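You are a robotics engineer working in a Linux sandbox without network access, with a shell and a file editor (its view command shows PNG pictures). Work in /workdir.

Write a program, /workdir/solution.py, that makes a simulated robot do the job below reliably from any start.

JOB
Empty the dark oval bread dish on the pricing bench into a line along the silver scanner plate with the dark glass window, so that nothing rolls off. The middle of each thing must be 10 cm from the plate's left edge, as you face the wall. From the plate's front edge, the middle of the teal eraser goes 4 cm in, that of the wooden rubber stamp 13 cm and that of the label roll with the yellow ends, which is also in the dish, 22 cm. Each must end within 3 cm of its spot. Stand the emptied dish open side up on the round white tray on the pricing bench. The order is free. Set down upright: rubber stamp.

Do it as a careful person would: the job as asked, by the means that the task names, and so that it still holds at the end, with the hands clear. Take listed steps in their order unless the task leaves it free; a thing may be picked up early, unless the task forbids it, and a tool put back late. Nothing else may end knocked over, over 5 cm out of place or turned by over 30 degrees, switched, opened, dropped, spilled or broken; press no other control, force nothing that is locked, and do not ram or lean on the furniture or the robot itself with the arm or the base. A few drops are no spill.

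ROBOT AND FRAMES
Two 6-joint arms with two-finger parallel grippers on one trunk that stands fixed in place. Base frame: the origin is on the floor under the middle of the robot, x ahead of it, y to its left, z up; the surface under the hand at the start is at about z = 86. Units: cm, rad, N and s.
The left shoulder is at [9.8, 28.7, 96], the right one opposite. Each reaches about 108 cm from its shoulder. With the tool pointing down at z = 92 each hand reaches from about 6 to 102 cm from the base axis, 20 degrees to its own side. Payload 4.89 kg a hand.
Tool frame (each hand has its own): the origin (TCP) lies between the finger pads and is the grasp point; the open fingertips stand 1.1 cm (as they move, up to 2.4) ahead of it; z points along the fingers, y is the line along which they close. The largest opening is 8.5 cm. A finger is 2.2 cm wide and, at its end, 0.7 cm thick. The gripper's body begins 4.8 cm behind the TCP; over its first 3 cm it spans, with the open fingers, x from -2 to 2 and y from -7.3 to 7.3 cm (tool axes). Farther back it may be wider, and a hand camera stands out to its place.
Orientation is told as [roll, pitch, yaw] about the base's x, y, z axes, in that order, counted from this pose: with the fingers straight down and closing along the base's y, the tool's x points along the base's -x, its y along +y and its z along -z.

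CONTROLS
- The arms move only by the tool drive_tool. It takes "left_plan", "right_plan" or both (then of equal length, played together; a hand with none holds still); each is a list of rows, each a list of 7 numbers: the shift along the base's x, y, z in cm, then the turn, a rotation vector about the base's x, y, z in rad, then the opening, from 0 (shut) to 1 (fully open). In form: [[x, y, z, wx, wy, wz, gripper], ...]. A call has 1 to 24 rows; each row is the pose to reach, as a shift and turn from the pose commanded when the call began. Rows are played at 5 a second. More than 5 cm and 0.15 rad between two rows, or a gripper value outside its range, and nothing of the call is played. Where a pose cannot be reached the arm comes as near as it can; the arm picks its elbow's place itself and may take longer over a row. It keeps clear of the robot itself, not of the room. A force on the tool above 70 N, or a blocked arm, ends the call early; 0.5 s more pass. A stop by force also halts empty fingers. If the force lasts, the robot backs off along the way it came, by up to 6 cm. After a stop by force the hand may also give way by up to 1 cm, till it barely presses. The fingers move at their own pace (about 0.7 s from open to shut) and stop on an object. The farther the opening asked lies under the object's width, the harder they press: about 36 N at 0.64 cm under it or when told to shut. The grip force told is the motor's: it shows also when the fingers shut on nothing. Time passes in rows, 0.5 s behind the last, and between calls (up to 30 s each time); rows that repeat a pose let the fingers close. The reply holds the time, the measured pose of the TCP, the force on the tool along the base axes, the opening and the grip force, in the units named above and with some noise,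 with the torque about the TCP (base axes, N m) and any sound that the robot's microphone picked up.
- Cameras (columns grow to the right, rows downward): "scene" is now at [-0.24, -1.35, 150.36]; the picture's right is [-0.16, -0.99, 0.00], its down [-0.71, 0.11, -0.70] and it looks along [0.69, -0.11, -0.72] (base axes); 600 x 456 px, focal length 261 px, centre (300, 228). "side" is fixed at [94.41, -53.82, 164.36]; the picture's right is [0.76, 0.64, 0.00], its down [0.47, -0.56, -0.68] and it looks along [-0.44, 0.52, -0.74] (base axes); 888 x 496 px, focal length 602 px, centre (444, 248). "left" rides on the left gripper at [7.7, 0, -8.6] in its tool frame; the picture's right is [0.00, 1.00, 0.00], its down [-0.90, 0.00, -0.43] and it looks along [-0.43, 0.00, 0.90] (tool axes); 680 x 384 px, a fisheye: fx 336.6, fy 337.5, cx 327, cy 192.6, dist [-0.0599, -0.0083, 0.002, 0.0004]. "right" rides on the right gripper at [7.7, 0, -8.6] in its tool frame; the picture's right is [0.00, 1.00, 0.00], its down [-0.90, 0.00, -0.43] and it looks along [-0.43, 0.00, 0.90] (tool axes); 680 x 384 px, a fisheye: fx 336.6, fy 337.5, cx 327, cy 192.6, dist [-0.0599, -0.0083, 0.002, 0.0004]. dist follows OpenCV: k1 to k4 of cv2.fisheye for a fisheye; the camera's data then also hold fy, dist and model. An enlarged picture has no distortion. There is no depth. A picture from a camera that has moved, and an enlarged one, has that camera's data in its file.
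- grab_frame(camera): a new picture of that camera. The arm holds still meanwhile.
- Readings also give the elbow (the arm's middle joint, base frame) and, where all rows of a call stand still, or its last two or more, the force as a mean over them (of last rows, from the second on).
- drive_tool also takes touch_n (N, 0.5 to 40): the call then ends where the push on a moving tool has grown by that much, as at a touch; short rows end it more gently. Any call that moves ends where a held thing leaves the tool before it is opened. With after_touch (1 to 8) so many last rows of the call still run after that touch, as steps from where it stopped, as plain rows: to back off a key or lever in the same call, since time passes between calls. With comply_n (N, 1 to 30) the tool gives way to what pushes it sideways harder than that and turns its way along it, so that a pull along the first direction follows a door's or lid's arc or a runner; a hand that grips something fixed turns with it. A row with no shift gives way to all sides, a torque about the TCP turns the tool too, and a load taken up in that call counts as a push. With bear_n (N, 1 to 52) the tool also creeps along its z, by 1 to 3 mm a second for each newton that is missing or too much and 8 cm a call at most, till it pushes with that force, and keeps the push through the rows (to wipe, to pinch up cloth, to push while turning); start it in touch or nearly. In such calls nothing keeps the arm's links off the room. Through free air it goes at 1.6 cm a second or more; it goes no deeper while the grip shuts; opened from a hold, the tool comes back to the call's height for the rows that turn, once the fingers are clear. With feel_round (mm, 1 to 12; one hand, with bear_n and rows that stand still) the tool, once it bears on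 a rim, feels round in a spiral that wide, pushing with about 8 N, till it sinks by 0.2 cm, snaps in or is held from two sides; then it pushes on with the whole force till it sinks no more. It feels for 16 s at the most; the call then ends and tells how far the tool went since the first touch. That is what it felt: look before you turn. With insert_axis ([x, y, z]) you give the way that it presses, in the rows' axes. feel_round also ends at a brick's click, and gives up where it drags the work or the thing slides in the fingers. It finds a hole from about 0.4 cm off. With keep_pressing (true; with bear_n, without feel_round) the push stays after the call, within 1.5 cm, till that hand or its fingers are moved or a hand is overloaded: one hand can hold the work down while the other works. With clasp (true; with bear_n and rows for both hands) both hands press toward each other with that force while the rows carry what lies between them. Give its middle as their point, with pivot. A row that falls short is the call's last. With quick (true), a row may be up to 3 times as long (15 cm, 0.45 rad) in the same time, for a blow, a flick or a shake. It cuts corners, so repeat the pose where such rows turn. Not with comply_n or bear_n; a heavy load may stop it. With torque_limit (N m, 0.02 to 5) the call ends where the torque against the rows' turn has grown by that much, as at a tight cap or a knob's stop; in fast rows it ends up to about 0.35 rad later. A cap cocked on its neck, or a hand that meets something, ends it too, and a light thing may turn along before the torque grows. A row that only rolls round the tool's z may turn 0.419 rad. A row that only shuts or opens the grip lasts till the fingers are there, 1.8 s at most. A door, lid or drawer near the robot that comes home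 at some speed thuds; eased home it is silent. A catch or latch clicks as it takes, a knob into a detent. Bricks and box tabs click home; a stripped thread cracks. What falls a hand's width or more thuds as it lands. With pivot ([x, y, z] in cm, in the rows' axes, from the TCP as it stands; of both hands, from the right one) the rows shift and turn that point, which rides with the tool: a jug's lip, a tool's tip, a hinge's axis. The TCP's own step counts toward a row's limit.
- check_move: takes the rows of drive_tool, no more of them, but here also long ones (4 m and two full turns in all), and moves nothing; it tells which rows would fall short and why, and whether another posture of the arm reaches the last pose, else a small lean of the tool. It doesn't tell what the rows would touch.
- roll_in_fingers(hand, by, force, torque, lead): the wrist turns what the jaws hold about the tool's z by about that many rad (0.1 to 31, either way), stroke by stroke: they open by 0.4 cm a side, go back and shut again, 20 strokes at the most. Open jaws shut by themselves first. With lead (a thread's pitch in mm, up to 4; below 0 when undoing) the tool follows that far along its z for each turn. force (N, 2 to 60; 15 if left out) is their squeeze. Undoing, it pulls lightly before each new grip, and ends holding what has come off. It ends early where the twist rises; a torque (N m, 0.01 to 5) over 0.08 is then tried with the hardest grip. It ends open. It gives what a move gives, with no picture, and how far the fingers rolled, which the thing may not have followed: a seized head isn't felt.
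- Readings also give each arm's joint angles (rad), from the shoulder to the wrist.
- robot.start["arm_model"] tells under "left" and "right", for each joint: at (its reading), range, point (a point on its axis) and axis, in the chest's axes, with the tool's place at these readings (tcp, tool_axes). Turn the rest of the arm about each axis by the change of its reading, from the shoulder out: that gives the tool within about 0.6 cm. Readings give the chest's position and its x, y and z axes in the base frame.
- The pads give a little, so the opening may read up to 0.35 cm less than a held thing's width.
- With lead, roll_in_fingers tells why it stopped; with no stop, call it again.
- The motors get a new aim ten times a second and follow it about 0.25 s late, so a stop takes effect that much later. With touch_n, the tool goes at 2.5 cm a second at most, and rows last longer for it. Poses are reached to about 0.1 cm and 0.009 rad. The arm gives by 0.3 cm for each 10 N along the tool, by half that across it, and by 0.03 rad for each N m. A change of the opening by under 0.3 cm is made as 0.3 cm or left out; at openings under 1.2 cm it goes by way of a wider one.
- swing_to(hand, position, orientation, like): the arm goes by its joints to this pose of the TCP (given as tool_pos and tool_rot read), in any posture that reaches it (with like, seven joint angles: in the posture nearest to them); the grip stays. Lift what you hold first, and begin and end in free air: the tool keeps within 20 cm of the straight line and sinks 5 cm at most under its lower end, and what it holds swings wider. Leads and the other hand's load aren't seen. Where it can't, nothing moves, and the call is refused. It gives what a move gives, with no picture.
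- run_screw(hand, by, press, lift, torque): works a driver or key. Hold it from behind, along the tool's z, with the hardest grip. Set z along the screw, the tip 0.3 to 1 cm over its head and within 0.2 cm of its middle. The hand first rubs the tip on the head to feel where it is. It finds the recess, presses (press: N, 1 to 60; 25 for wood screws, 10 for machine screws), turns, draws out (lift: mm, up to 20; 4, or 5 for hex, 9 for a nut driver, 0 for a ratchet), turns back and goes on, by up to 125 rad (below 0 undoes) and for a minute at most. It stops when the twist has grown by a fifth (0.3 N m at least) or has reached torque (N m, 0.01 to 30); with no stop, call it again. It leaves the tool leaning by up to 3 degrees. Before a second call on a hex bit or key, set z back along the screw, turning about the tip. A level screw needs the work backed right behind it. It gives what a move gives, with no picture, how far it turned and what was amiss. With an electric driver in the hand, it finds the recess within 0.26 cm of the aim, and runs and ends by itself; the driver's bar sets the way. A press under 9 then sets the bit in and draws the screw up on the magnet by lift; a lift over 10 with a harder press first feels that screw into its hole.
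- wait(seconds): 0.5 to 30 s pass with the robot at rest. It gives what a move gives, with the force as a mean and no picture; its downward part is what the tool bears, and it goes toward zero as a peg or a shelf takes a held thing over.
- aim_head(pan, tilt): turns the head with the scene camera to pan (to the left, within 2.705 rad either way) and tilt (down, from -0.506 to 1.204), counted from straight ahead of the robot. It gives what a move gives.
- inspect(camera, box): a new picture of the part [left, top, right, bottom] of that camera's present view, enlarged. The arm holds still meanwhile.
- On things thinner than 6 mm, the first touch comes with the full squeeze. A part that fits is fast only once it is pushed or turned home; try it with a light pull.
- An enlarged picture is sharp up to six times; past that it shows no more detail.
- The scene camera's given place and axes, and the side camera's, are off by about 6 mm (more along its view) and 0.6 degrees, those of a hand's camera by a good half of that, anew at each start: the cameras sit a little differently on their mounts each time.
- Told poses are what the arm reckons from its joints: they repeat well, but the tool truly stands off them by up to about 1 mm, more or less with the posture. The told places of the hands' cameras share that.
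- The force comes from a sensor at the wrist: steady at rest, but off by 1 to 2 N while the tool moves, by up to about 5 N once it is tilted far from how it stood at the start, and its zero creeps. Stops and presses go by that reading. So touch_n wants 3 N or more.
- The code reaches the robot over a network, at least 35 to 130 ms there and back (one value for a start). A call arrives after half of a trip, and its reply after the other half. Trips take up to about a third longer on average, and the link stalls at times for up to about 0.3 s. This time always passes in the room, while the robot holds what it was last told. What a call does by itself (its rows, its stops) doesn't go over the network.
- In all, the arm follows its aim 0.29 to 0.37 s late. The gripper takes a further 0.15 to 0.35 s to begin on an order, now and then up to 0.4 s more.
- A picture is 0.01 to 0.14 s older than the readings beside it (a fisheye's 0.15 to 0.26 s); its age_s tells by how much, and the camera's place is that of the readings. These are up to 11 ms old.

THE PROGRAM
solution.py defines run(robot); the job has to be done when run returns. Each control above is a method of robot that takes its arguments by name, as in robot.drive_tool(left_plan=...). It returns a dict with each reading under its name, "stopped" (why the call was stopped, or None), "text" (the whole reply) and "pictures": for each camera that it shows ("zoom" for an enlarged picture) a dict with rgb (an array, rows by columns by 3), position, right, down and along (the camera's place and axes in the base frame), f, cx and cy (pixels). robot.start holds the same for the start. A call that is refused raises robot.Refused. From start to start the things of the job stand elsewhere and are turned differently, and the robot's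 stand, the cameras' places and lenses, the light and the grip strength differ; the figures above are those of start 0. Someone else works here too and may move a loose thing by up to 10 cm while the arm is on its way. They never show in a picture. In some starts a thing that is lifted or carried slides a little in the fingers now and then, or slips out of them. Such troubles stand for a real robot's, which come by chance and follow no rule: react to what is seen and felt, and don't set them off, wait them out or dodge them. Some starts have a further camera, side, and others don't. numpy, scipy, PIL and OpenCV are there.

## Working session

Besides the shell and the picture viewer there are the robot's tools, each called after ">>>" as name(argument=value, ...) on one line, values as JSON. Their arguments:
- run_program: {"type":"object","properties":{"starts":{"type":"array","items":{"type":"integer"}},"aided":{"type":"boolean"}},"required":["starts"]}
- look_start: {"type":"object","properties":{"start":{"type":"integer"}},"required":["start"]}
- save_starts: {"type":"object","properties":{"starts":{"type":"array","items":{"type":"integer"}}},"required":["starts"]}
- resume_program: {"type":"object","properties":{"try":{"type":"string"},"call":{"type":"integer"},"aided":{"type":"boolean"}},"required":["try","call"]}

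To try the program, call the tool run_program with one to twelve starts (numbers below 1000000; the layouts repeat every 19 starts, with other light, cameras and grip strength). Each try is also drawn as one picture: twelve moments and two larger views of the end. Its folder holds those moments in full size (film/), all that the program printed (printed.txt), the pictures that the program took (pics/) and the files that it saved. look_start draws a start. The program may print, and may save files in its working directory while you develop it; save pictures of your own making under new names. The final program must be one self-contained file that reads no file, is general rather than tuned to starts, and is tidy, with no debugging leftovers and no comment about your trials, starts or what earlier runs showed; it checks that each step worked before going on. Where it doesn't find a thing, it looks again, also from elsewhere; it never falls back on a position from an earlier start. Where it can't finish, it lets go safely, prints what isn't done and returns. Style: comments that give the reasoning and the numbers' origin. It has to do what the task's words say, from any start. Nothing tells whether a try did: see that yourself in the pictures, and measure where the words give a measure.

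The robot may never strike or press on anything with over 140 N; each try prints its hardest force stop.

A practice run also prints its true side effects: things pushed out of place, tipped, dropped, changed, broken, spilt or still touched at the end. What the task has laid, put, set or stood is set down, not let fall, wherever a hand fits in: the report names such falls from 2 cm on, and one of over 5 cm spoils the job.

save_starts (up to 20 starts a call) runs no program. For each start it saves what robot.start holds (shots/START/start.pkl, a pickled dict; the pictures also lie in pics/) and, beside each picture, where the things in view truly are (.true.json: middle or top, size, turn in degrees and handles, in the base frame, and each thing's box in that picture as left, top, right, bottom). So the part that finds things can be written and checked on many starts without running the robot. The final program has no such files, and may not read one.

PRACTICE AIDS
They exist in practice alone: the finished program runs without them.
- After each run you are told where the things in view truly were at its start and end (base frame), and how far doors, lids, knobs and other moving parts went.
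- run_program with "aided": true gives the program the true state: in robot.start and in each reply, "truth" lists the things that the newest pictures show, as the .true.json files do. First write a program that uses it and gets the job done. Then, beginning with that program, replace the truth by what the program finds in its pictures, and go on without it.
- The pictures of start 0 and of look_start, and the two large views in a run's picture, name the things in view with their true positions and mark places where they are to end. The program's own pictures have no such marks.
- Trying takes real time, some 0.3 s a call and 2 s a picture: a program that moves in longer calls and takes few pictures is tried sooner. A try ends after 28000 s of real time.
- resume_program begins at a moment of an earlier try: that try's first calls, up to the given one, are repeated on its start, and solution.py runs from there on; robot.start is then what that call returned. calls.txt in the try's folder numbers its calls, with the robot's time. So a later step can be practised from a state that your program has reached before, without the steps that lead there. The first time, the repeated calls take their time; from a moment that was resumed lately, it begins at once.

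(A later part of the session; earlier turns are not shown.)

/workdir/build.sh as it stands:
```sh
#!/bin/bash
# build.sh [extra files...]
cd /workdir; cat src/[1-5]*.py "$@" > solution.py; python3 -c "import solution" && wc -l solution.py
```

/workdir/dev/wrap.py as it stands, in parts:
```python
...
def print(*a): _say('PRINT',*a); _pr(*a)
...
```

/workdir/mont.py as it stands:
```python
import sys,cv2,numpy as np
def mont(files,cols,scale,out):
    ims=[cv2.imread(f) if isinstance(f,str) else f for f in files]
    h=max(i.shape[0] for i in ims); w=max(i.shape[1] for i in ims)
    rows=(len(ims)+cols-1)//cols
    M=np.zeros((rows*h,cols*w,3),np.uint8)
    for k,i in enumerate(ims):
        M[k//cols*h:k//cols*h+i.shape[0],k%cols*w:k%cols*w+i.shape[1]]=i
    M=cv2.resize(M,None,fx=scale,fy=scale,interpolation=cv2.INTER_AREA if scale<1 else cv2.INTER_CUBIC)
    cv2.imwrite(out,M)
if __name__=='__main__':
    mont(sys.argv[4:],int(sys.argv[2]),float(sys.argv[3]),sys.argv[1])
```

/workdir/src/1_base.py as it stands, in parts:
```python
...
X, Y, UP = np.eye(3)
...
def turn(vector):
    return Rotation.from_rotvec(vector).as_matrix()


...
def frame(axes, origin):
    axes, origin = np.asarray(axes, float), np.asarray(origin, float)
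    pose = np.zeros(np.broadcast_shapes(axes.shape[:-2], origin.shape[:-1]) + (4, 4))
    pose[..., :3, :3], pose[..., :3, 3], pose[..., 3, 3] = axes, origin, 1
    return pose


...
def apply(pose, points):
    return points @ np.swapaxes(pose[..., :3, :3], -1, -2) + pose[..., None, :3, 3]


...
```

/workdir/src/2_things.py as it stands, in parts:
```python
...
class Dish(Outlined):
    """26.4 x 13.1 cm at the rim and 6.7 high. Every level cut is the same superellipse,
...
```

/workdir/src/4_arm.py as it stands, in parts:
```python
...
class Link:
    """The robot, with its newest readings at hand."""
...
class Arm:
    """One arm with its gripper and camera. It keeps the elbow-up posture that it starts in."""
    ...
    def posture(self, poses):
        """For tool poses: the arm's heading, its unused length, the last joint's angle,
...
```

```bash
cd /workdir && diff -r src src_bak2; head -12 runs/021_start118/log.txt | cut -c1-220; cat runs/021_start118/printed.txt | head; diff <(cut -d' ' -f1-4 runs/021_start118/calls.txt) <(cut -d' ' -f1-4 runs/019_start118/calls.txt) | head -5; sed -n '48,58p' runs/021_start118/calls.txt; grep -n "test only\|^# ----" runs/021_start118/solution.py | tail -6
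```

```text
diff -r src/5_job.py src_bak2/5_job.py
63a64
>         yaws = around(24)
65,68d65
<         # From its narrow end the stamp must be turned by 110 degrees, which takes spare reach:
<         # where there is room, it is laid down 5 cm short of its spot.
<         shortfalls = (5.0, 0.0) if isinstance(thing, Stamp) and abs(grasp.up[0]) > 0.5 else (0.0,)
<         yaws, short = np.array(list(product(around(24), shortfalls))).T
71c68
<         standing = goal @ frame(axes, -np.min(thing.skin @ grasp.up) * UP - short[:, None] * X)
---
>         standing = goal @ frame(axes, -np.min(thing.skin @ grasp.up) * UP)
79,80c76
<         costs = self.reach_cost(arm, poses) + 0.4 * np.maximum(2 - room, 0) ** 2
<         costs += 0.3 * (swing + askew + short.max() - short)
---
>         costs = self.reach_cost(arm, poses) + 0.4 * np.maximum(2 - room, 0) ** 2 + 0.3 * swing + 0.3 * askew
[ 107.2 #5] find_roughly 
         scanner plate [81.   24.39 86.  ] yaw -0 tilt 0 ERR [-0.   -0.61] (true yaw -90.0 tilt None)
         bread dish [48.65 21.38 86.  ] yaw 90 tilt 0 ERR [-0.35 -0.62  0.  ] (true yaw -90.0 tilt 0)
         round tray [ 46.5  -13.54  86.  ] yaw -0 tilt 0 ERR [-1.   -0.64] (true yaw 151.0 tilt 0) (2.2s)
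[ 120.0 #11] measure_outline True left 3 scanner plate [80.82 25.02 86.  ] yaw 0 tilt 0 ERR [-0.18  0.02] (true yaw -90.0 tilt None) mount [ 0.07  0.11 -0.17] share 0.86/4 (1.4s)
[ 131.7 #17] measure_outline True left 3 bread dish [48.77 22.   86.  ] yaw 91 tilt 0 ERR [-0.23  0.   -0.  ] (true yaw -90.0 tilt 0) mount [ 0.07  0.11 -0.17] share 0.93/4 (0.9s)
[ 131.7 #17] look_for_items 
         eraser [49.1  22.23 87.  ] yaw 86 tilt 0 ERR [-0.2  -0.07  0.  ] (true yaw -94.0 tilt 0) (1.5s)
[ 154.2 #31] measure_outline True left 7 bread dish [48.8  21.99 86.  ] yaw 91 tilt 0 ERR [-0.2  -0.01 -0.  ] (true yaw -90.0 tilt 0) mount [ 0.07  0.11 -0.17] share 0.78/40 (4.8s)
[ 154.2 #31] look_for_items 
         eraser [49.11 22.22 87.  ] yaw 85 tilt 0 ERR [-0.19 -0.08  0.  ] (true yaw -94.0 tilt 0) (6.5s)
[ 176.7 #39] look_for_items 
Done: all four things were seen in their places.
53,223c53,437
< 53 103.2 s grab_frame
< 54 103.3 s grab_frame
< 55 103.4 s grab_frame
< 56 107.2 s drive_tool
48 96.0 s drive_tool
49 98.2 s drive_tool
50 98.3 s inspect
51 101.4 s drive_tool
52 103.1 s drive_tool
53 103.2 s grab_frame
54 103.3 s grab_frame
55 103.4 s grab_frame
56 107.2 s drive_tool
57 107.3 s inspect
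58 113.0 s drive_tool
550:# ---------------------------------------------------------------- fitting shapes
847:# ---------------------------------------------------------------- the robot
1003:# ---------------------------------------------------------------- planning
1133:# ---------------------------------------------------------------- the job
1594:# ---- test only: fill in what a resumed start lacks
1602:# ---- test only: stop after a few failed takes
```

```bash
cd /workdir && cat dev/short.py; ./build.sh dev/wrap.py dev/res.py dev/short.py
```

```text
# ---- test only: stop after a few failed takes
_ot2=Job.take; _NT=[0]
def _take2(s,*a):
    r=_ot2(s,*a); _NT[0]+=not r
    if _NT[0]>=4: raise RuntimeError('enough')
    return r
Job.take=_take2
1616 solution.py
```

>>> resume_program(try="019_start118", call=52, aided=true)

```text
start 118: the program ran to its end; ended at 582 s after 260 calls; force stops 0; side effects: none; picture: runs/023_start118/film.png
truly, at the start (base frame, cm): label roll middle [49.0, 17.0, 90.1], turned -89.0 degrees; scanner plate top [81.0, 25.0, 86.2], turned -90.0 degrees; rubber stamp middle [45.8, 25.1, 90.5], turned -98.0 degrees; eraser middle [49.3, 22.3, 87.0], turned -94.0 degrees; bread dish middle [49.0, 22.0, 89.4], turned -90.0 degrees; round tray middle [47.5, -12.9, 87.6], turned 151.0 degrees; woven tray middle [83.0, 57.5, 89.1], turned -87.0 degrees; promotion sticker middle [69.2, -24.5, 86.1], turned -94.0 degrees; backing card middle [69.0, -28.0, 86.0], turned -94.0 degrees; promotion sticker middle [68.8, -31.5, 86.1], turned -94.0 degrees
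truly, at the end (base frame, cm): label roll middle [89.0, 24.9, 89.2], turned -90.0 degrees; scanner plate top [81.0, 25.0, 86.2], turned -90.0 degrees; rubber stamp middle [80.0, 25.1, 90.1], turned 121.0 degrees; eraser middle [70.9, 24.9, 86.8], turned -90.0 degrees; bread dish middle [47.3, -12.8, 89.7], turned -90.0 degrees; round tray middle [47.5, -12.9, 87.6], turned 151.0 degrees; promotion sticker middle [68.8, -31.5, 86.1], turned -94.0 degrees
truly, parts that move: clear key slides from 0 (shut) to 3 (open) mm: -0 at the start, -0 to -0 on the way, -0 at the end; barcode scanner trigger turns from 0 (shut) to 12 (open) degrees: -0 at the start, -0 to -0 on the way, -0 at the end; print key slides from 0 (shut) to 3 (open) mm: -0 at the start, -0 to -0 on the way, -0 at the end; printer lid turns from 0 (shut) to 95 (open) degrees: -0 at the start, -0 to -0 on the way, -0 at the end; price checker switch turns from -12 (shut) to 12 (open) degrees: 12 at the start, 12 to 12 on the way, 12 at the end; top label chest drawer slides from 0 (shut) to 655 (open) mm: 0 at the start, 0 to 0 on the way, 0 at the end; left stock cupboard door turns from 0 (shut) to 108 (open) degrees: 0 at the start, 0 to 0 on the way, 0 at the end; right stock cupboard door turns from 0 (shut) to 108 (open) degrees: 0 at the start, 0 to 0 on the way, 0 at the end
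The rubber stamp slipped; looking for it.
The rubber stamp was not where it had been seen, or was not caught; looking again.
Done: all four things were seen in their places.
```

```bash
cd /workdir && grep -n -i "stamp\|PRINT" runs/023_start118/log.txt | cut -c1-230 | head -60
```

```text
21:         rubber stamp [74.61 39.28 88.33] yaw -105 tilt 110 ERR [-0.19 -0.02  0.13] (true yaw 74.0 tilt 108) (2.1s)
22:[ 228.2 #68] best_grasp left rubber stamp cost 6.69 own 5.44 open 4.8 rpy [-0.   -0.02 -1.84] at [-1.29  0.   -3.44] (0.1s)
23:[ 228.2 #68] best_grasp right rubber stamp cost inf  (0.1s)
24:[ 238.1 #72]   track rubber stamp [74.57 39.37 88.33] yaw -105 tilt 110 ERR [-0.23  0.07  0.13] (true yaw 74.0 tilt 108) shift [-0.04  0.09  0.  ]
25:[ 238.1 #72] still_there rubber stamp True (0.1s)
27:[ 245.0 #74] take left rubber stamp True w 2.99 gf 27.1 F [-0.1, -0.1, 2.9] rot [0.002, -0.023, -1.838] (0.1s)
28:[ 246.7 #75]       TRUE rubber stamp [74.8, 39.3, 88.2] -> [74.8, 39.3, 91.2] 74.0 109
29:[ 246.7 #76]   track rubber stamp [74.61 39.37 91.41] yaw -106 tilt 108 ERR [-0.19  0.07  0.21] (true yaw 74.0 tilt 109) shift [-0.02  0.09  0.04]
30:[ 246.7 #76] grasp_as_seen rubber stamp same 1 [74.63 39.27 91.37] yaw -105 tilt 110 ERR [-0.17 -0.03  0.17] (true yaw 74.0 tilt 109) w 2.99 rot [0.002, -0.023, -1.838] (0.1s)
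31:[ 248.4 #77]       TRUE rubber stamp [74.8, 39.3, 91.2] -> [74.6, 38.9, 88.2] 71.0 109
33:[ 248.4 #77] PRINT The rubber stamp slipped; looking for it.
35:         rubber stamp [74.43 38.93 88.33] yaw -109 tilt 110 ERR [-0.17  0.03  0.13] (true yaw 71.0 tilt 109) (1.5s)
36:[ 257.9 #84] best_grasp left rubber stamp cost 6.71 own 5.44 open 4.8 rpy [-0.   -0.02 -1.91] at [-1.29  0.   -3.44] (0.2s)
37:[ 257.9 #84] best_grasp right rubber stamp cost inf  (0.1s)
38:[ 267.4 #88]   track rubber stamp [74.43 39.01 88.33] yaw -109 tilt 110 ERR [-0.17  0.11  0.13] (true yaw 71.0 tilt 109) shift [-0.    0.08  0.  ]
39:[ 267.4 #88] still_there rubber stamp True (0.1s)
41:[ 274.4 #90] take left rubber stamp True w 2.99 gf 27.0 F [-0.2, -0.1, 0.6] rot [0.0, -0.024, -1.913] (0.1s)
42:[ 276.1 #91]       TRUE rubber stamp [74.6, 39.0, 88.2] -> [74.3, 38.7, 88.5] 65.0 110
43:[ 276.1 #92]   track rubber stamp [74.29 38.92 89.72] yaw -111 tilt 115 ERR [-0.01  0.22  1.22] (true yaw 65.0 tilt 110) shift [-0.13 -0.   -1.65]
44:[ 276.1 #92] grasp_as_seen rubber stamp NEW 1 [74.29 38.92 89.72] yaw -111 tilt 115 ERR [-0.01  0.22  1.22] (true yaw 65.0 tilt 110) w 2.99 rot [0.0, -0.024, -1.913] (0.1s)
45:[ 282.0 #93]       TRUE rubber stamp [74.3, 38.7, 88.5] -> [74.2, 26.5, 90.1] -159.0 105
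46:[ 283.9 #94]       TRUE rubber stamp [74.2, 26.5, 90.1] -> [75.0, 25.0, 90.3] -139.0 105
47:[ 283.9 #95]   track rubber stamp [74.85 24.94 91.03] yaw 45 tilt 111 ERR [-0.05 -0.06  0.73] (true yaw -139.0 tilt 105) shift [ 0.01 -0.   -0.55]
48:[ 283.9 #95] grasp_as_seen rubber stamp NEW 1 [74.85 24.94 91.03] yaw 45 tilt 111 ERR [-0.05 -0.06  0.73] (true yaw -139.0 tilt 105) w 2.99 rot [0.018, 0.07, 0.778] (0.1s)
49:[ 285.9 #96]       TRUE rubber stamp [74.9, 25.0, 90.3] -> [75.0, 25.0, 88.6] -138.0 105
56:         rubber stamp [74.69 24.94 88.53] yaw 46 tilt 110 ERR [-0.11  0.04  0.13] (true yaw -136.0 tilt 108) (1.2s)
57:[ 301.8 #107] best_grasp left rubber stamp cost 5.39 own 1.38 open 5.0 rpy [-0.    0.97 -2.34] at [-1.35  0.    3.21] (0.1s)
58:[ 301.8 #107] best_grasp right rubber stamp cost 6.33 own 5.66 open 4.8 rpy [ 0.   -0.67  0.8 ] at [-1.3   0.   -2.57] (0.1s)
59:[ 307.5 #110]   track rubber stamp [74.82 25.08 88.53] yaw 45 tilt 110 ERR [0.02 0.18 0.13] (true yaw -136.0 tilt 108) shift [0.13 0.14 0.  ]
60:[ 307.5 #110] still_there rubber stamp True (0.1s)
67:[ 315.0 #112] take left rubber stamp False w 4.99 gf 0.2 F [-0.1, 2.4, -0.3] rot [-0.013, 0.967, -2.356] (0.1s)
68:[ 315.0 #112] PRINT The rubber stamp was not where it had been seen, or was not caught; looking again.
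74:         rubber stamp [74.71 24.95 88.53] yaw 46 tilt 110 ERR [-0.09  0.05  0.13] (true yaw -136.0 tilt 108) (1.2s)
75:[ 326.2 #119] best_grasp left rubber stamp cost 5.78 own 5.44 open 4.8 rpy [-0.   -0.02  0.8 ] at [-1.29  0.   -3.44] (0.1s)
76:[ 326.2 #119] best_grasp right rubber stamp cost 6.33 own 5.66 open 4.8 rpy [-0.   -0.67  0.8 ] at [-1.3   0.   -2.57] (0.1s)
78:[ 329.9 #122]   track rubber stamp [74.77 24.9  88.53] yaw 45 tilt 110 ERR [-0.03 -0.    0.13] (true yaw -136.0 tilt 108) shift [ 0.07 -0.06  0.  ]
79:[ 329.9 #122] still_there rubber stamp True (0.1s)
82:[ 336.7 #124] take left rubber stamp True w 2.99 gf 27.3 F [0.3, 0.0, 0.6] rot [-0.006, -0.021, 0.802] (0.1s)
83:[ 338.4 #125]       TRUE rubber stamp [74.8, 24.9, 88.4] -> [74.8, 24.9, 91.4] -135.0 109
85:[ 338.4 #126]   track rubber stamp [74.74 24.9  91.68] yaw 44 tilt 107 ERR [-0.06  0.    0.28] (true yaw -135.0 tilt 109) shift [-0.01 -0.04  0.08]
86:[ 338.4 #126] grasp_as_seen rubber stamp same 1 [74.75 24.95 91.61] yaw 45 tilt 110 ERR [-0.05  0.05  0.21] (true yaw -135.0 tilt 109) w 2.99 rot [-0.006, -0.021, 0.802] (0.1s)
88:[ 340.4 #128]   track rubber stamp [74.79 24.9  91.58] yaw 44 tilt 106 ERR [-0.01 -0.    0.28] (true yaw -134.0 tilt 108) shift [-0.02 -0.06  0.1 ]
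89:[ 340.4 #128] grasp_as_seen rubber stamp same 1 [74.82 24.96 91.48] yaw 45 tilt 110 ERR [0.02 0.06 0.18] (true yaw -134.0 tilt 108) w 2.99 rot [0.0, -0.016, 0.794] (0.1s)
90:[ 342.8 #129]       TRUE rubber stamp [74.8, 24.9, 91.3] -> [74.9, 24.9, 88.4] -135.0 109
100:         rubber stamp [74.76 24.98 88.53] yaw 46 tilt 110 ERR [-0.14  0.08  0.13] (true yaw -135.0 tilt 108) (1.3s)
101:[ 356.2 #138] best_grasp left rubber stamp cost 5.79 own 5.44 open 4.8 rpy [ 0.   -0.02  0.8 ] at [-1.29  0.   -3.44] (0.1s)
102:[ 356.2 #138] best_grasp right rubber stamp cost 6.33 own 5.66 open 4.8 rpy [ 0.   -0.67  0.8 ] at [-1.3   0.   -2.57] (0.1s)
104:[ 362.4 #141]   track rubber stamp [74.83 24.93 88.53] yaw 45 tilt 110 ERR [-0.07  0.03  0.13] (true yaw -135.0 tilt 108) shift [ 0.07 -0.04  0.  ]
105:[ 362.4 #141] still_there rubber stamp True (0.1s)
108:[ 369.1 #143] take left rubber stamp True w 2.99 gf 27.2 F [1.0, 0.5, 0.7] rot [0.0, -0.025, 0.8] (0.1s)
109:[ 370.8 #144]       TRUE rubber stamp [74.9, 24.9, 88.4] -> [74.8, 24.9, 91.4] -135.0 109
111:[ 370.8 #145]   track rubber stamp [74.8  24.92 91.68] yaw 44 tilt 107 ERR [-0.    0.02  0.28] (true yaw -135.0 tilt 109) shift [ 0.05 -0.04  0.16]
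112:[ 370.8 #145] grasp_as_seen rubber stamp same 1 [74.74 24.96 91.51] yaw 46 tilt 110 ERR [-0.06  0.06  0.11] (true yaw -135.0 tilt 109) w 2.99 rot [0.0, -0.025, 0.8] (0.1s)
114:[ 372.8 #147]   track rubber stamp [74.89 24.93 91.69] yaw 46 tilt 107 ERR [-0.01  0.03  0.29] (true yaw -134.0 tilt 108) shift [ 0.05 -0.03  0.16]
115:[ 372.8 #147] grasp_as_seen rubber stamp same 1 [74.84 24.96 91.53] yaw 47 tilt 110 ERR [-0.06  0.06  0.13] (true yaw -134.0 tilt 108) w 2.99 rot [0.005, -0.019, 0.799] (0.1s)
116:[ 375.2 #148]       TRUE rubber stamp [74.9, 24.9, 91.4] -> [75.0, 25.0, 88.5] -136.0 108
126:         rubber stamp [74.87 25.04 88.53] yaw 46 tilt 110 ERR [-0.13  0.04  0.13] (true yaw -135.0 tilt 108) (1.4s)
127:[ 388.7 #157] best_grasp left rubber stamp cost 5.79 own 5.44 open 4.8 rpy [-0.   -0.02  0.81] at [-1.29  0.   -3.44] (0.2s)
128:[ 388.7 #157] best_grasp right rubber stamp cost 6.35 own 5.66 open 4.8 rpy [-0.   -0.67  0.81] at [-1.3   0.   -2.57] (0.1s)
130:[ 395.0 #160]   track rubber stamp [74.96 25.01 88.53] yaw 46 tilt 110 ERR [-0.04  0.01  0.13] (true yaw -135.0 tilt 108) shift [ 0.08 -0.03  0.  ]
```

View /workdir/runs/023_start118/film.png

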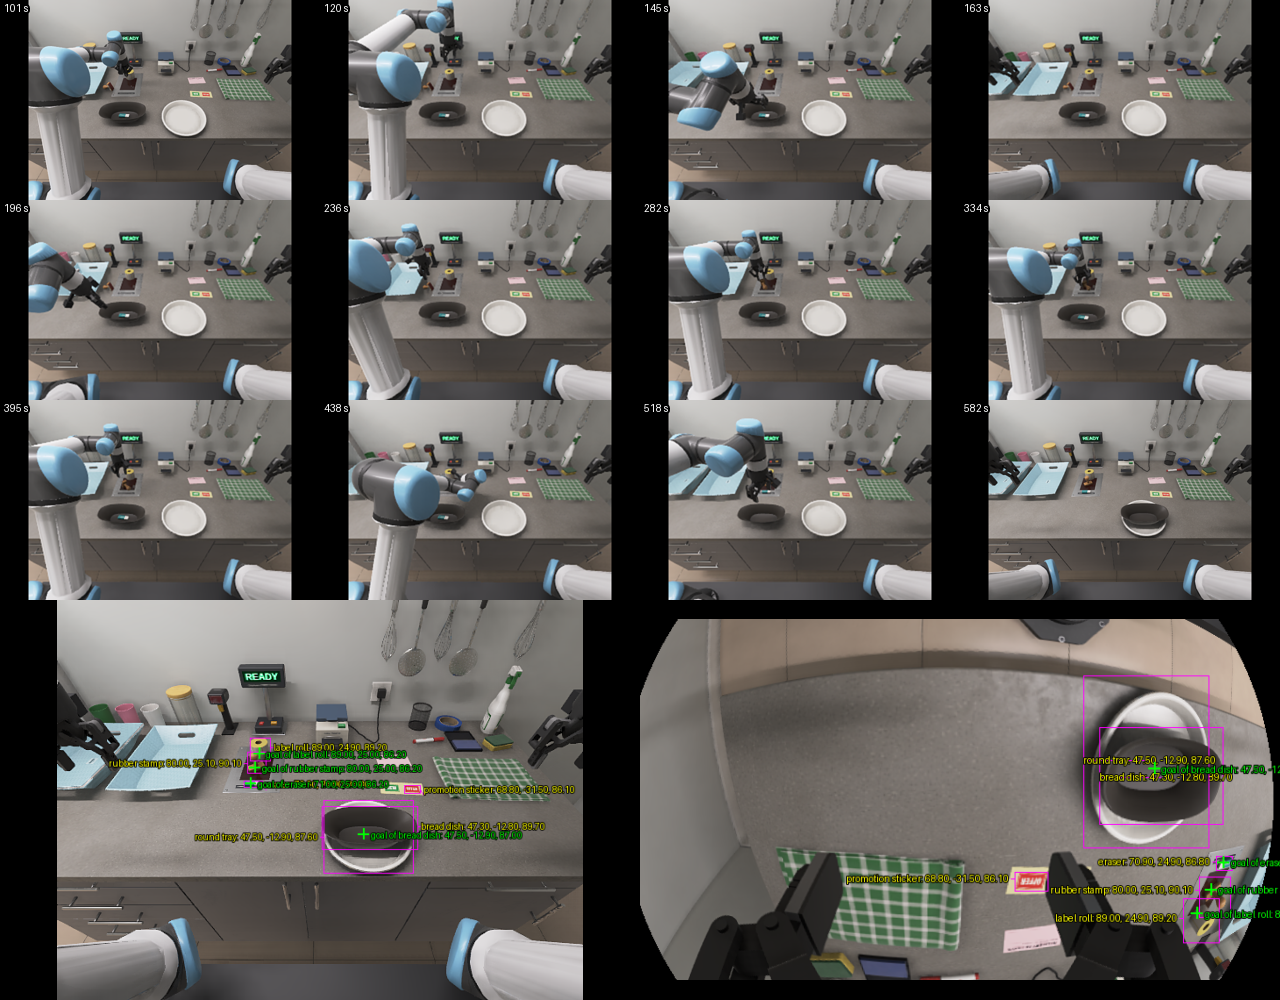

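```bash
cd /workdir && sed -n '49,73p;130,175p' runs/023_start118/log.txt | cut -c1-260
```

```text
[ 285.9 #96]       TRUE rubber stamp [74.9, 25.0, 90.3] -> [75.0, 25.0, 88.6] -138.0 105
[ 285.9 #96]     drive left 3.5 stopped in row 3 (left hand): the force on the tool changed by as much as was asked; the commanded pose now li [77.03, 27.16, 93.67] F [0.6, -0.2, 0.6] w 2.99 
[ 287.0 #97]     drive left 4.5 stopped in row 2 (left hand): the force on the tool changed by as much as was asked; the commanded pose now li [77.06, 27.16, 93.66] F [0.3, -0.4, 1.3] w 2.99 
[ 288.2 #98]     drive left 6.0 stopped in row 2 (left hand): the force on the tool changed by as much as was asked; the commanded pose now li [77.04, 27.16, 93.66] F [0.0, -0.5, 1.3] w 2.99 
[ 288.2 #98] set_down None [74.84 24.95 89.34] yaw 46 tilt 110 ERR [-0.06 -0.05  0.74] (true yaw -136.0 tilt 105) (0.4s)
[ 301.8 #106] look_for_items 
         label roll [88.79 25.02 89.2 ] yaw 12 tilt 0 ERR [-0.21  0.12  0.  ] (true yaw -90.0 tilt 0)
         rubber stamp [74.69 24.94 88.53] yaw 46 tilt 110 ERR [-0.11  0.04  0.13] (true yaw -136.0 tilt 108) (1.2s)
[ 301.8 #107] best_grasp left rubber stamp cost 5.39 own 1.38 open 5.0 rpy [-0.    0.97 -2.34] at [-1.35  0.    3.21] (0.1s)
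[ 301.8 #107] best_grasp right rubber stamp cost 6.33 own 5.66 open 4.8 rpy [ 0.   -0.67  0.8 ] at [-1.3   0.   -2.57] (0.1s)
[ 307.5 #110]   track rubber stamp [74.82 25.08 88.53] yaw 45 tilt 110 ERR [0.02 0.18 0.13] (true yaw -136.0 tilt 108) shift [0.13 0.14 0.  ]
[ 307.5 #110] still_there rubber stamp True (0.1s)
[ 312.9 #111]       TRUE eraser [49.3, 22.3, 87.0] -> [47.8, 22.5, 88.0] -94.0 16
[ 312.9 #111]       TRUE bread dish [49.0, 22.0, 89.4] -> [48.2, 22.1, 90.3] -90.0 16
[ 312.9 #111]     drive left 5.0  [72.46, 22.23, 89.52] F [-0.1, 2.6, 0.5] w 4.99 ['the left forearm leant on something, up to 33 N', 'hardest press of base, trunk or arm so far: 52 N']
[ 315.0 #112]       TRUE eraser [47.8, 22.5, 88.0] -> [47.8, 22.5, 87.0] -99.0 0
[ 315.0 #112]       TRUE bread dish [48.2, 22.1, 90.3] -> [47.2, 22.3, 89.4] -92.0 0
[ 315.0 #112]     drive left None  [72.14, 22.65, 97.81] F [-0.1, 2.4, -0.3] w 4.99 ['the left forearm leant on something, up to 34 N', 'hardest press of base, trunk or arm so far: 53 N']
[ 315.0 #112] take left rubber stamp False w 4.99 gf 0.2 F [-0.1, 2.4, -0.3] rot [-0.013, 0.967, -2.356] (0.1s)
[ 315.0 #112] PRINT The rubber stamp was not where it had been seen, or was not caught; looking again.
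[ 319.2 #113]     drive left None  [72.72, 28.76, 107.75] F [0.1, -0.2, -0.2] w 8.51 ['hardest press of base, trunk or arm so far: 53 N']
[ 322.7 #115]     drive left None  [76.97, 25.4, 108.07] F [0.0, -0.6, 0.7] w 8.51 ['hardest press of base, trunk or arm so far: 53 N']
[ 326.2 #117]     drive left None  [72.71, 21.15, 107.79] F [0.3, 0.3, -0.3] w 8.51 ['hardest press of base, trunk or arm so far: 53 N']
[ 326.2 #118] look_for_items 
         label roll [88.8  25.06 89.2 ] yaw -87 tilt 0 ERR [-0.2   0.16  0.  ] (true yaw -90.0 tilt 0)
[ 395.0 #160]   track rubber stamp [74.96 25.01 88.53] yaw 46 tilt 110 ERR [-0.04  0.01  0.13] (true yaw -135.0 tilt 108) shift [ 0.08 -0.03  0.  ]
[ 395.0 #160] still_there rubber stamp True (0.1s)
[ 399.6 #161]     drive left 5.0  [76.78, 27.08, 91.02] F [0.3, 0.0, 0.7] w 4.8 ['hardest press of base, trunk or arm so far: 53 N']
[ 401.9 #162]     drive left None  [76.78, 27.08, 91.03] F [0.2, -0.5, 2.8] w 2.99 ['hardest press of base, trunk or arm so far: 53 N']
[ 401.9 #162] take left rubber stamp True w 2.99 gf 26.9 F [0.2, -0.5, 2.8] rot [0.002, -0.023, 0.813] (0.1s)
[ 403.7 #163]       TRUE rubber stamp [74.9, 25.0, 88.4] -> [75.6, 25.9, 88.6] -132.0 107
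[ 403.7 #163]     drive left None  [76.75, 27.07, 93.96] F [-0.2, 0.2, -0.3] w 2.99 ['hardest press of base, trunk or arm so far: 53 N']
[ 403.7 #164]   track rubber stamp [75.29 25.52 90.22] yaw 47 tilt 126 ERR [-0.31 -0.38  1.62] (true yaw -132.0 tilt 107) shift [ 0.45  0.47 -1.34]
[ 403.7 #164] grasp_as_seen rubber stamp NEW 0 [75.29 25.52 90.22] yaw 47 tilt 126 ERR [-0.31 -0.38  1.62] (true yaw -132.0 tilt 107) w 2.99 rot [0.002, -0.023, 0.813] (0.1s)
[ 406.2 #165]       TRUE rubber stamp [75.6, 25.9, 88.6] -> [74.9, 25.0, 90.1] -136.0 91
[ 406.2 #165]     drive left None  [76.36, 27.68, 94.81] F [0.4, -0.8, 0.0] w 2.99 ['hardest press of base, trunk or arm so far: 53 N']
[ 406.2 #166]   track rubber stamp [74.85 24.95 91.65] yaw 59 tilt 109 ERR [-0.05 -0.05  1.55] (true yaw -136.0 tilt 91) shift [-0.03 -0.01 -0.17]
[ 406.2 #166] grasp_as_seen rubber stamp same 1 [74.89 24.96 91.82] yaw 59 tilt 110 ERR [-0.01 -0.04  1.72] (true yaw -136.0 tilt 91) w 2.99 rot [-0.011, 0.262, 1.059] (0.1s)
[ 407.9 #167]       TRUE rubber stamp [74.9, 25.0, 90.1] -> [74.9, 25.0, 89.3] -128.0 91
[ 407.9 #167]     drive left 3.5 stopped in row 2 (left hand): the force on the tool changed by as much as was asked; the commanded pose now li [76.35, 27.68, 93.92] F [0.3, -1.0, 1.4] w 2.99 ['hardest press of base, trunk or arm so far: 53 N']
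[ 408.9 #168]     drive left 4.5 stopped in row 2 (left hand): the force on the tool changed by as much as was asked; the commanded pose now li [76.36, 27.68, 93.92] F [0.4, -0.8, 1.9] w 2.99 ['hardest press of base, trunk or arm so far: 53 N']
[ 410.1 #169]     drive left 6.0 stopped in row 2 (left hand): the force on the tool changed by as much as was asked; the commanded pose now li [76.38, 27.64, 93.93] F [-0.2, -0.8, 1.6] w 2.99 ['hardest press of base, trunk or arm so far: 53 N']
[ 410.1 #169] set_down None [74.89 24.93 90.93] yaw 60 tilt 110 ERR [-0.01 -0.07  1.63] (true yaw -108.0 tilt 91) (0.3s)
[ 412.2 #170]       TRUE rubber stamp [74.9, 25.0, 89.3] -> [74.0, 23.5, 88.4] -121.0 108
[ 412.2 #170]     drive left None  [76.38, 27.65, 93.93] F [0.3, -1.1, 0.6] w 5.39 ['hardest press of base, trunk or arm so far: 53 N']
[ 414.2 #171]     drive left None  [76.32, 27.66, 102.87] F [0.0, -0.1, -0.1] w 5.39 ['hardest press of base, trunk or arm so far: 53 N']
[ 416.3 #172]     drive left None  [72.91, 21.15, 107.76] F [0.3, 0.3, 0.3] w 8.51 ['hardest press of base, trunk or arm so far: 53 N']
[ 419.8 #174]     drive left None  [77.19, 25.39, 108.14] F [0.1, -1.2, 0.3] w 8.51 ['hardest press of base, trunk or arm so far: 53 N']
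[ 423.4 #176]     drive left None  [72.96, 28.78, 107.72] F [0.4, 0.1, 0.3] w 8.51 ['hardest press of base, trunk or arm so far: 53 N']
[ 423.4 #177] look_for_items 
         label roll [88.79 25.03 89.2 ] yaw -145 tilt 0 ERR [-0.21  0.13  0.  ] (true yaw -90.0 tilt 0)
         rubber stamp [73.87 23.48 88.53] yaw -120 tilt 110 ERR [-0.13 -0.02  0.13] (true yaw -121.0 tilt 108) (1.3s)
[ 423.4 #178] best_grasp left rubber stamp cost 4.20 own 1.38 open 5.0 rpy [-0.    0.97 -2.09] at [ 1.35 -0.    3.21] (0.1s)
[ 423.4 #178] best_grasp right rubber stamp cost 6.33 own 5.66 open 4.8 rpy [ 0.   -0.67  1.05] at [ 1.3  -0.   -2.57] (0.1s)
[ 428.8 #179]     drive left None  [72.15, 20.42, 98.56] F [-0.2, 1.9, 0.2] w 4.99 ['hardest press of base, trunk or arm so far: 53 N']
[ 428.8 #181]   track rubber stamp [73.94 23.69 88.53] yaw -120 tilt 110 ERR [-0.06  0.19  0.13] (true yaw -121.0 tilt 108) shift [0.07 0.21 0.  ]
[ 428.8 #181] still_there rubber stamp True (0.1s)
[ 434.1 #182]     drive left 5.0  [72.12, 20.46, 88.71] F [0.4, 1.5, 0.4] w 4.99 ['hardest press of base, trunk or arm so far: 53 N']
[ 436.5 #183]     drive left None  [72.12, 20.46, 88.71] F [0.4, 2.1, 0.6] w 3.08 ['hardest press of base, trunk or arm so far: 53 N']
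[ 436.5 #183] take left rubber stamp True w 3.08 gf 26.7 F [0.4, 2.1, 0.6] rot [0.0, 0.972, -2.093] (0.1s)
[ 438.2 #184]       TRUE rubber stamp [74.0, 23.5, 88.4] -> [74.0, 23.5, 91.4] -121.0 108
[ 438.2 #184]     drive left None  [72.13, 20.44, 91.68] F [0.1, 1.8, -0.7] w 3.08 ['hardest press of base, trunk or arm so far: 53 N']
[ 438.2 #185]   track rubber stamp [74.05 23.89 91.31] yaw -118 tilt 109 ERR [ 0.05  0.39 -0.09] (true yaw -121.0 tilt 108) shift [ 0.19  0.43 -0.21]
[ 438.2 #185] grasp_as_seen rubber stamp NEW 1 [74.05 23.89 91.31] yaw -118 tilt 109 ERR [ 0.05  0.39 -0.09] (true yaw -121.0 tilt 108) w 3.08 rot [0.0, 0.971, -2.092] (0.1s)
[ 443.5 #186]       TRUE rubber stamp [74.0, 23.5, 91.4] -> [79.9, 25.2, 94.0] 121.0 1
[ 443.5 #186]     drive left None  [79.06, 26.48, 97.26] F [0.0, 1.1, 0.0] w 3.08 ['hardest press of base, trunk or arm so far: 53 N']
[ 443.5 #187]   track rubber stamp [79.85 25.07 93.9 ] yaw 120 tilt 2 ERR [-0.05 -0.13 -0.1 ] (true yaw 121.0 tilt 1) shift [0.04 0.   0.27]
[ 443.5 #187] grasp_as_seen rubber stamp same 1 [79.81 25.06 93.63] yaw 120 tilt 0 ERR [-0.09 -0.14 -0.37] (true yaw 121.0 tilt 1) w 3.08 rot [-0.011, -0.922, -1.025] (0.1s)
[ 446.3 #188]       TRUE rubber stamp [79.9, 25.2, 94.0] -> [79.9, 25.1, 90.1] 121.0 1
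[ 446.3 #188]     drive left 3.5 stopped in row 5 (left hand): the force on the tool changed by as much as was asked; the commanded pose now li [79.06, 26.39, 93.44] F [0.2, 0.8, 0.8] w 3.08 ['hardest press of base, trunk or arm so far: 53 N']
[ 446.3 #188] set_down None [79.85 24.97 89.82] yaw 120 tilt 0 ERR [-0.05 -0.13 -0.28] (true yaw 121.0 tilt 1) (0.4s)
```

```bash
cd /workdir && grep -n "best_grasp\|take \|PRINT\|STOP\|stopped" runs/021_start118/log.txt | cut -c1-220 | head -40
```

```text
22:[ 233.0 #68] best_grasp left rubber stamp cost 7.32 own 5.44 open 4.8 rpy [-0.    0.02  1.3 ] at [-1.29  0.   -3.44] (0.2s)
23:[ 233.0 #68] best_grasp right rubber stamp cost inf  (0.1s)
27:[ 244.7 #73] take left rubber stamp True w 2.99 gf 26.5 F [0.1, 0.2, 0.4] rot [0.002, 0.023, 1.302] (0.1s)
36:[ 258.0 #79]     drive left 3.5 stopped in row 5 (left hand): the force on the tool changed by as much as was asked; the commanded pose now li [80.57, 27.7, 90.97] F [-0.1, -0.2, 1.2] w 2.99 
41:[ 272.1 #88] best_grasp left rubber stamp cost 3.40 own 1.38 open 5.0 rpy [ 0.    0.97 -1.84] at [-1.35  0.    3.21] (0.1s)
42:[ 272.1 #88] best_grasp right rubber stamp cost 10.81 own 6.16 open 3.7 rpy [-0.31 -0.66  1.4 ] at [-1.31 -0.35 -0.2 ] (0.1s)
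46:[ 289.5 #94] take left rubber stamp True w 3.17 gf 26.6 F [-0.1, 0.9, 0.9] rot [-0.009, 0.972, -1.849] (0.2s)
54:[ 298.8 #99]     drive left 3.5 stopped in row 4 (left hand): the force on the tool changed by as much as was asked; the commanded pose now li [79.82, 26.33, 93.55] F [1.0, 0.1, 0.1] w 3.17 
62:[ 324.6 #114] best_grasp left eraser cost 0.89 own 0.80 open 8.0 rpy [-0.   -0.   -0.07] at [-0.   -0.    1.43] (0.1s)
63:[ 324.6 #114] best_grasp right eraser cost 2.23 own 1.50 open 8.0 rpy [-0.   -0.35 -0.07] at [-0.    0.63  1.7 ] (0.2s)
67:[ 337.0 #119] take left eraser True w 6.2 gf 26.5 F [0.3, -0.6, 0.7] rot [0.002, 0.002, -0.063] (0.1s)
75:[ 344.3 #124]     drive left 3.5 stopped in row 3 (left hand): the force on the tool changed by as much as was asked; the commanded pose now li [70.85, 24.94, 88.58] F [0.2, 0.0, 1.6] w 6.2 
82:[ 381.6 #145] best_grasp left bread dish cost 0.42 own 0.00 open 3.2 rpy [ 0.46  0.   -1.56] at [0.   6.13 5.79] (0.0s)
83:[ 381.6 #145] best_grasp right bread dish cost 0.39 own 0.00 open 3.2 rpy [-0.46  0.    1.58] at [0.   6.13 5.79] (0.0s)
87:[ 392.5 #150] take left bread dish True w 0.4 gf 24.0 F [0.5, 1.1, 2.1] rot [0.462, -0.005, -1.56] (0.1s)
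95:[ 402.4 #156]     drive left 3.5 stopped in row 5 (left hand): the force on the tool changed by as much as was asked; the commanded pose now li [41.04, -12.95, 92.62] F [-0.1, 1.6, 0.4] w 0.33 
103:[ 434.3 #171] PRINT Done: all four things were seen in their places.
```

```bash
cd /workdir && export OMP_NUM_THREADS=1 OPENBLAS_NUM_THREADS=1 && cat > dev/t7.py <<'E'
from ol import *
from types import SimpleNamespace as NS
link=Link(NS(start=pickle.load(open('shots/1/start.pkl','rb')))); arm=Arm(link,'left')
print(arm.base,arm.offset,arm.length,arm.wrist_length,arm.hand_length)
for run,ks in (('23',(108,111,112,182)),('21',(93,))):
    L=pickle.load(open(glob.glob(f'runs/0{run}_start118')[0]+'/log.pkl','rb'))
    for k in ks:
        r=L[k-1]['read']; link.now=r
        h,s,t,j=arm.posture(arm.pose)
        print(run,k,r['left_tool_pos'],r['left_tool_rot'],'elbow',r.get('left_elbow'),r.get('left_joint angles'))
        print('   wrist/knuckle/forearm_end',j.round(1).tolist(),'slack',round(float(s),1))
E
python3 dev/t7.py; grep -l "leant" runs/*/log.txt; grep -h "leant" runs/*/log.txt | cut -c1-250 | head -20
```

```text
[ 6.   41.99 96.  ] 13.399565999999998 81.69507007698844 9.997066000000004 24.205301
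23 108 [72.19, 22.43, 98.55] [-0.011, 0.972, -2.351] elbow [26.5, 33.6, 132.32] [0.36, 0.548, 0.0, 1.717, 2.796, 2.431, -2.234]
   wrist/knuckle/forearm_end [[58.3, 8.0, 112.2], [50.2, 11.1, 107.2], [54.9, 23.6, 107.2]] slack 28.2
23 111 [72.46, 22.23, 89.52] [0.021, 0.97, -2.328] elbow [31.63, 31.7, 128.29] [0.358, 0.707, 0.0, 1.749, 2.997, 2.423, -2.231]
   wrist/knuckle/forearm_end [[58.4, 8.1, 103.2], [50.4, 11.1, 98.1], [55.1, 23.6, 98.1]] slack 29.3
23 112 [72.14, 22.65, 97.81] [-0.013, 0.967, -2.356] elbow [26.78, 33.59, 132.1] [0.354, 0.555, 0.0, 1.728, 2.81, 2.424, -2.239]
   wrist/knuckle/forearm_end [[58.3, 8.3, 111.6], [50.2, 11.3, 106.5], [54.8, 23.9, 106.5]] slack 28.6
23 182 [72.12, 20.46, 88.71] [0.0, 0.972, -2.094] elbow [31.89, 30.1, 127.51] [0.407, 0.735, 0.0, 1.59, 2.496, 2.532, -1.777]
   wrist/knuckle/forearm_end [[62.1, 3.1, 102.4], [53.1, 7.1, 100.7], [58.4, 19.4, 100.7]] slack 24.4
21 93 [78.72, 21.53, 88.76] [-0.007, 0.972, -1.849] elbow [36.58, 29.7, 122.8] [0.361, 0.888, 0.0, 1.192, 1.946, 2.538, -1.414]
   wrist/knuckle/forearm_end [[73.4, 2.3, 102.4], [64.1, 5.8, 103.7], [68.8, 18.3, 103.7]] slack 14.1
runs/017_start5/log.txt
runs/023_start118/log.txt
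[ 667.0 #102]     drive left 5.0  [77.59, 22.53, 88.81] F [-0.3, 0.3, -0.6] w 5.04 ['the left forearm leant on something, up to 8 N']
[ 669.4 #103]     drive left None  [77.54, 22.52, 88.86] F [0.1, 0.4, -0.8] w 3.08 ['the left forearm leant on something, up to 7 N']
[ 671.2 #104]     drive left None  [77.53, 22.54, 91.75] F [-0.3, 0.4, -2.5] w 3.08 ['the left forearm leant on something, up to 7 N']
[ 312.9 #111]     drive left 5.0  [72.46, 22.23, 89.52] F [-0.1, 2.6, 0.5] w 4.99 ['the left forearm leant on something, up to 33 N', 'hardest press of base, trunk or arm so far: 52 N']
[ 315.0 #112]     drive left None  [72.14, 22.65, 97.81] F [-0.1, 2.4, -0.3] w 4.99 ['the left forearm leant on something, up to 34 N', 'hardest press of base, trunk or arm so far: 53 N']
```

```bash
cd /workdir && export OMP_NUM_THREADS=1 OPENBLAS_NUM_THREADS=1 && cat > dev/t8.py <<'E'
# least distance from the wrist chain's centre line to the dish rim / tray, per logged call; and low postures
from ol import *
from types import SimpleNamespace as NS
link=Link(NS(start=pickle.load(open('shots/1/start.pkl','rb')))); arms=[Arm(link,'left'),Arm(link,'right')]
d=Dish(); rows=[]
for f in sorted(glob.glob('runs/*/log.pkl')):
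    try: L=pickle.load(open(f,'rb'))
    except Exception: continue
    dish=None
    for k,e in enumerate(L):
        if not isinstance(e,dict) or 'read' not in e or 'true' not in e: continue
        t=e['true']; prev=dish
        if k==0 and f.startswith('runs/023'): print(type(t),str(t)[:400])
        try:
            q=t['bread dish'] if isinstance(t,dict) else [x for x in t if x['name']=='bread dish'][0]
            dish=q['middle']
        except Exception: pass
        if prev is None or 'left_tool_pos' not in e['read']: continue
        link.now=e['read']; rim=apply(frame(turn(np.pi/2*UP),np.array(prev)-3.35*UP),d.outline)
        for a in arms:
            j=a.posture(a.pose)[3]
            if j[:,2].min()<104:
                line=np.vstack([np.linspace(j[0],j[1],11),np.linspace(j[1],j[2],14)])
                rows.append((round(float(norm(line[:,None]-rim,axis=-1).min()),1),f.split('/')[1],k+1,a.name,j[1:].round(1).tolist(),prev))
seen=set()
for r in sorted(rows):
    if (r[1],r[2]//4) in seen: continue
    seen.add((r[1],r[2]//4)); print(r)
    if len(seen)>22: break
E
python3 dev/t8.py; sed -n '/#9[5-9]\]/,/#105\]/p' runs/017_start5/log.txt | cut -c1-220 | head -24
```

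```text
<class 'dict'> {'label roll': {'name': 'label roll', 'centre': [89.0, 24.9, 89.2], 'size': [7.0, 7.0, 6.0], 'yaw': -90.0, 'tilt': 0, 'foot_top_z': [86.2, 92.2]}, 'scanner plate': {'name': 'scanner plate', 'top': [81.0, 25.0, 86.2], 'size': [20.0, 28.0], 'yaw': -90.0}, 'rubber stamp': {'name': 'rubber stamp', 'centre': [74.8, 39.3, 88.2], 'size': [6.2, 3.2, 7.8], 'yaw': 74.0, 'tilt': 108, 'foot_top_z': [84.1, 92.
[ 655.7 #97] look_for_items 
         label roll [88.96 24.98 89.2 ] yaw 133 tilt 0 ERR [-0.04 -0.02  0.  ] (true yaw -48.0 tilt 0)
         rubber stamp [79.99 24.98 88.53] yaw 45 tilt 110 ERR [-0.01 -0.02  0.13] (true yaw -135.0 tilt 108) (1.5s)
[ 655.7 #98] best_grasp left rubber stamp cost 5.55 own 1.38 open 5.0 rpy [ 0.    0.97 -2.36] at [-1.35  0.    3.21] (0.1s)
[ 655.7 #98] best_grasp right rubber stamp cost 7.88 own 6.10 open 3.6 rpy [-0.   -0.67  0.78] at [-1.36  0.   -0.35] (0.1s)
[ 661.7 #101]   track rubber stamp [80.08 25.01 88.53] yaw 45 tilt 110 ERR [0.08 0.01 0.13] (true yaw -135.0 tilt 108) shift [0.09 0.03 0.  ]
[ 661.7 #101] still_there rubber stamp True (0.1s)
[ 667.0 #102]       TRUE eraser [52.1, 24.7, 87.0] -> [51.3, 24.3, 87.8] -78.0 25
[ 667.0 #102]       TRUE bread dish [51.2, 21.7, 89.4] -> [50.2, 21.7, 90.8] -83.0 25
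[ 667.0 #102]     drive left 5.0  [77.59, 22.53, 88.81] F [-0.3, 0.3, -0.6] w 5.04 ['the left forearm leant on something, up to 8 N']
[ 669.4 #103]     drive left None  [77.54, 22.52, 88.86] F [0.1, 0.4, -0.8] w 3.08 ['the left forearm leant on something, up to 7 N']
[ 669.4 #103] take left rubber stamp True w 3.08 gf 40.9 F [0.1, 0.4, -0.8] rot [0.006, 0.972, -2.356] (0.1s)
[ 671.2 #104]       TRUE rubber stamp [80.0, 25.0, 88.4] -> [80.0, 25.0, 91.3] -134.0 108
[ 671.2 #104]       TRUE eraser [51.2, 24.3, 87.8] -> [50.2, 24.0, 87.0] -68.0 0
[ 671.2 #104]       TRUE bread dish [50.1, 21.7, 90.8] -> [48.5, 21.3, 89.4] -74.0 0
[ 671.2 #104]     drive left None  [77.53, 22.54, 91.75] F [-0.3, 0.4, -2.5] w 3.08 ['the left forearm leant on something, up to 7 N']
[ 671.2 #105]   track rubber stamp [80.12 25.06 91.38] yaw 45 tilt 108 ERR [0.12 0.06 0.08] (true yaw -134.0 tilt 108) shift [ 0.11  0.08 -0.2 ]
```

```bash
cd /workdir && export OMP_NUM_THREADS=1 OPENBLAS_NUM_THREADS=1 && sed -i "s/q\['middle'\]/q['centre']/" dev/t8.py && python3 dev/t8.py | cut -c1-200
```

```text
<class 'dict'> {'label roll': {'name': 'label roll', 'centre': [89.0, 24.9, 89.2], 'size': [7.0, 7.0, 6.0], 'yaw': -90.0, 'tilt': 0, 'foot_top_z': [86.2, 92.2]}, 'scanner plate': {'name': 'scanner pla
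(3.0, '017_start5', 103, 'left', [[55.4, 11.2, 97.0], [59.7, 23.8, 97.0]], [50.2, 21.7, 90.8])
(5.4, '023_start118', 111, 'left', [[50.4, 11.1, 98.1], [55.1, 23.6, 98.1]], [49.0, 22.0, 89.4])
(5.9, '017_start5', 104, 'left', [[55.4, 11.2, 99.9], [59.7, 23.9, 99.9]], [50.1, 21.7, 90.8])
(8.5, '023_start118', 182, 'left', [[53.1, 7.1, 100.7], [58.4, 19.4, 100.7]], [47.2, 22.3, 89.4])
(9.6, '014_start11', 189, 'left', [[54.4, 5.9, 102.2], [59.8, 18.1, 102.2]], [54.0, 12.0, 89.4])
(11.4, '023_start118', 184, 'left', [[53.1, 7.0, 103.7], [58.4, 19.3, 103.7]], [47.2, 22.3, 89.4])
(14.0, '014_start9', 139, 'left', [[51.3, 31.9, 103.8], [50.3, 45.3, 103.8]], [44.0, 12.0, 89.4])
(14.0, '014_start9', 140, 'left', [[51.3, 31.9, 103.8], [50.3, 45.3, 103.8]], [44.0, 12.0, 89.4])
(14.2, '022_start28', 175, 'left', [[51.5, 32.1, 103.9], [50.5, 45.4, 103.9]], [44.0, 12.0, 89.4])
(14.2, '022_start28', 176, 'left', [[51.5, 32.1, 103.8], [50.5, 45.4, 103.8]], [44.0, 12.0, 89.4])
(14.4, '022_start28', 156, 'left', [[51.2, 32.4, 103.9], [50.1, 45.7, 103.9]], [44.0, 12.0, 89.4])
(16.0, '021_start118', 93, 'left', [[64.1, 5.8, 103.7], [68.8, 18.3, 103.7]], [49.0, 22.0, 89.4])
(17.5, '016_start5', 36, 'left', [[28.8, 22.0, 103.2], [32.3, 34.9, 103.2]], [51.2, 21.8, 89.4])
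(17.5, '017_start5', 36, 'left', [[28.8, 21.9, 103.2], [32.3, 34.9, 103.2]], [51.2, 21.8, 89.4])
(17.7, '022_start33', 119, 'left', [[64.5, 0.1, 105.4], [70.1, 12.3, 105.4]], [49.0, 17.0, 89.4])
(17.7, '022_start33', 120, 'left', [[64.5, 0.1, 105.4], [70.1, 12.3, 105.4]], [49.0, 17.0, 89.4])
(18.6, '022_start33', 95, 'left', [[64.8, 0.2, 106.3], [70.4, 12.4, 106.3]], [49.0, 17.0, 89.4])
(18.6, '022_start33', 96, 'left', [[64.8, 0.2, 106.3], [70.4, 12.4, 106.3]], [49.0, 17.0, 89.4])
(24.2, '022_start21', 30, 'left', [[68.3, -1.1, 105.2], [73.9, 11.1, 105.2]], [44.0, 17.0, 89.4])
(26.4, '013_start5', 312, 'left', [[59.5, 54.5, 109.2], [53.4, 66.4, 109.2]], [51.2, 21.8, 89.4])
(26.4, '013_start5', 569, 'left', [[59.5, 54.4, 109.2], [53.4, 66.3, 109.2]], [51.2, 21.8, 89.4])
(26.4, '013_start5', 634, 'left', [[59.6, 54.5, 109.1], [53.5, 66.4, 109.1]], [51.2, 21.8, 89.4])
(26.4, '013_start5', 647, 'left', [[59.6, 54.5, 109.1], [53.5, 66.4, 109.1]], [51.2, 21.8, 89.4])
```

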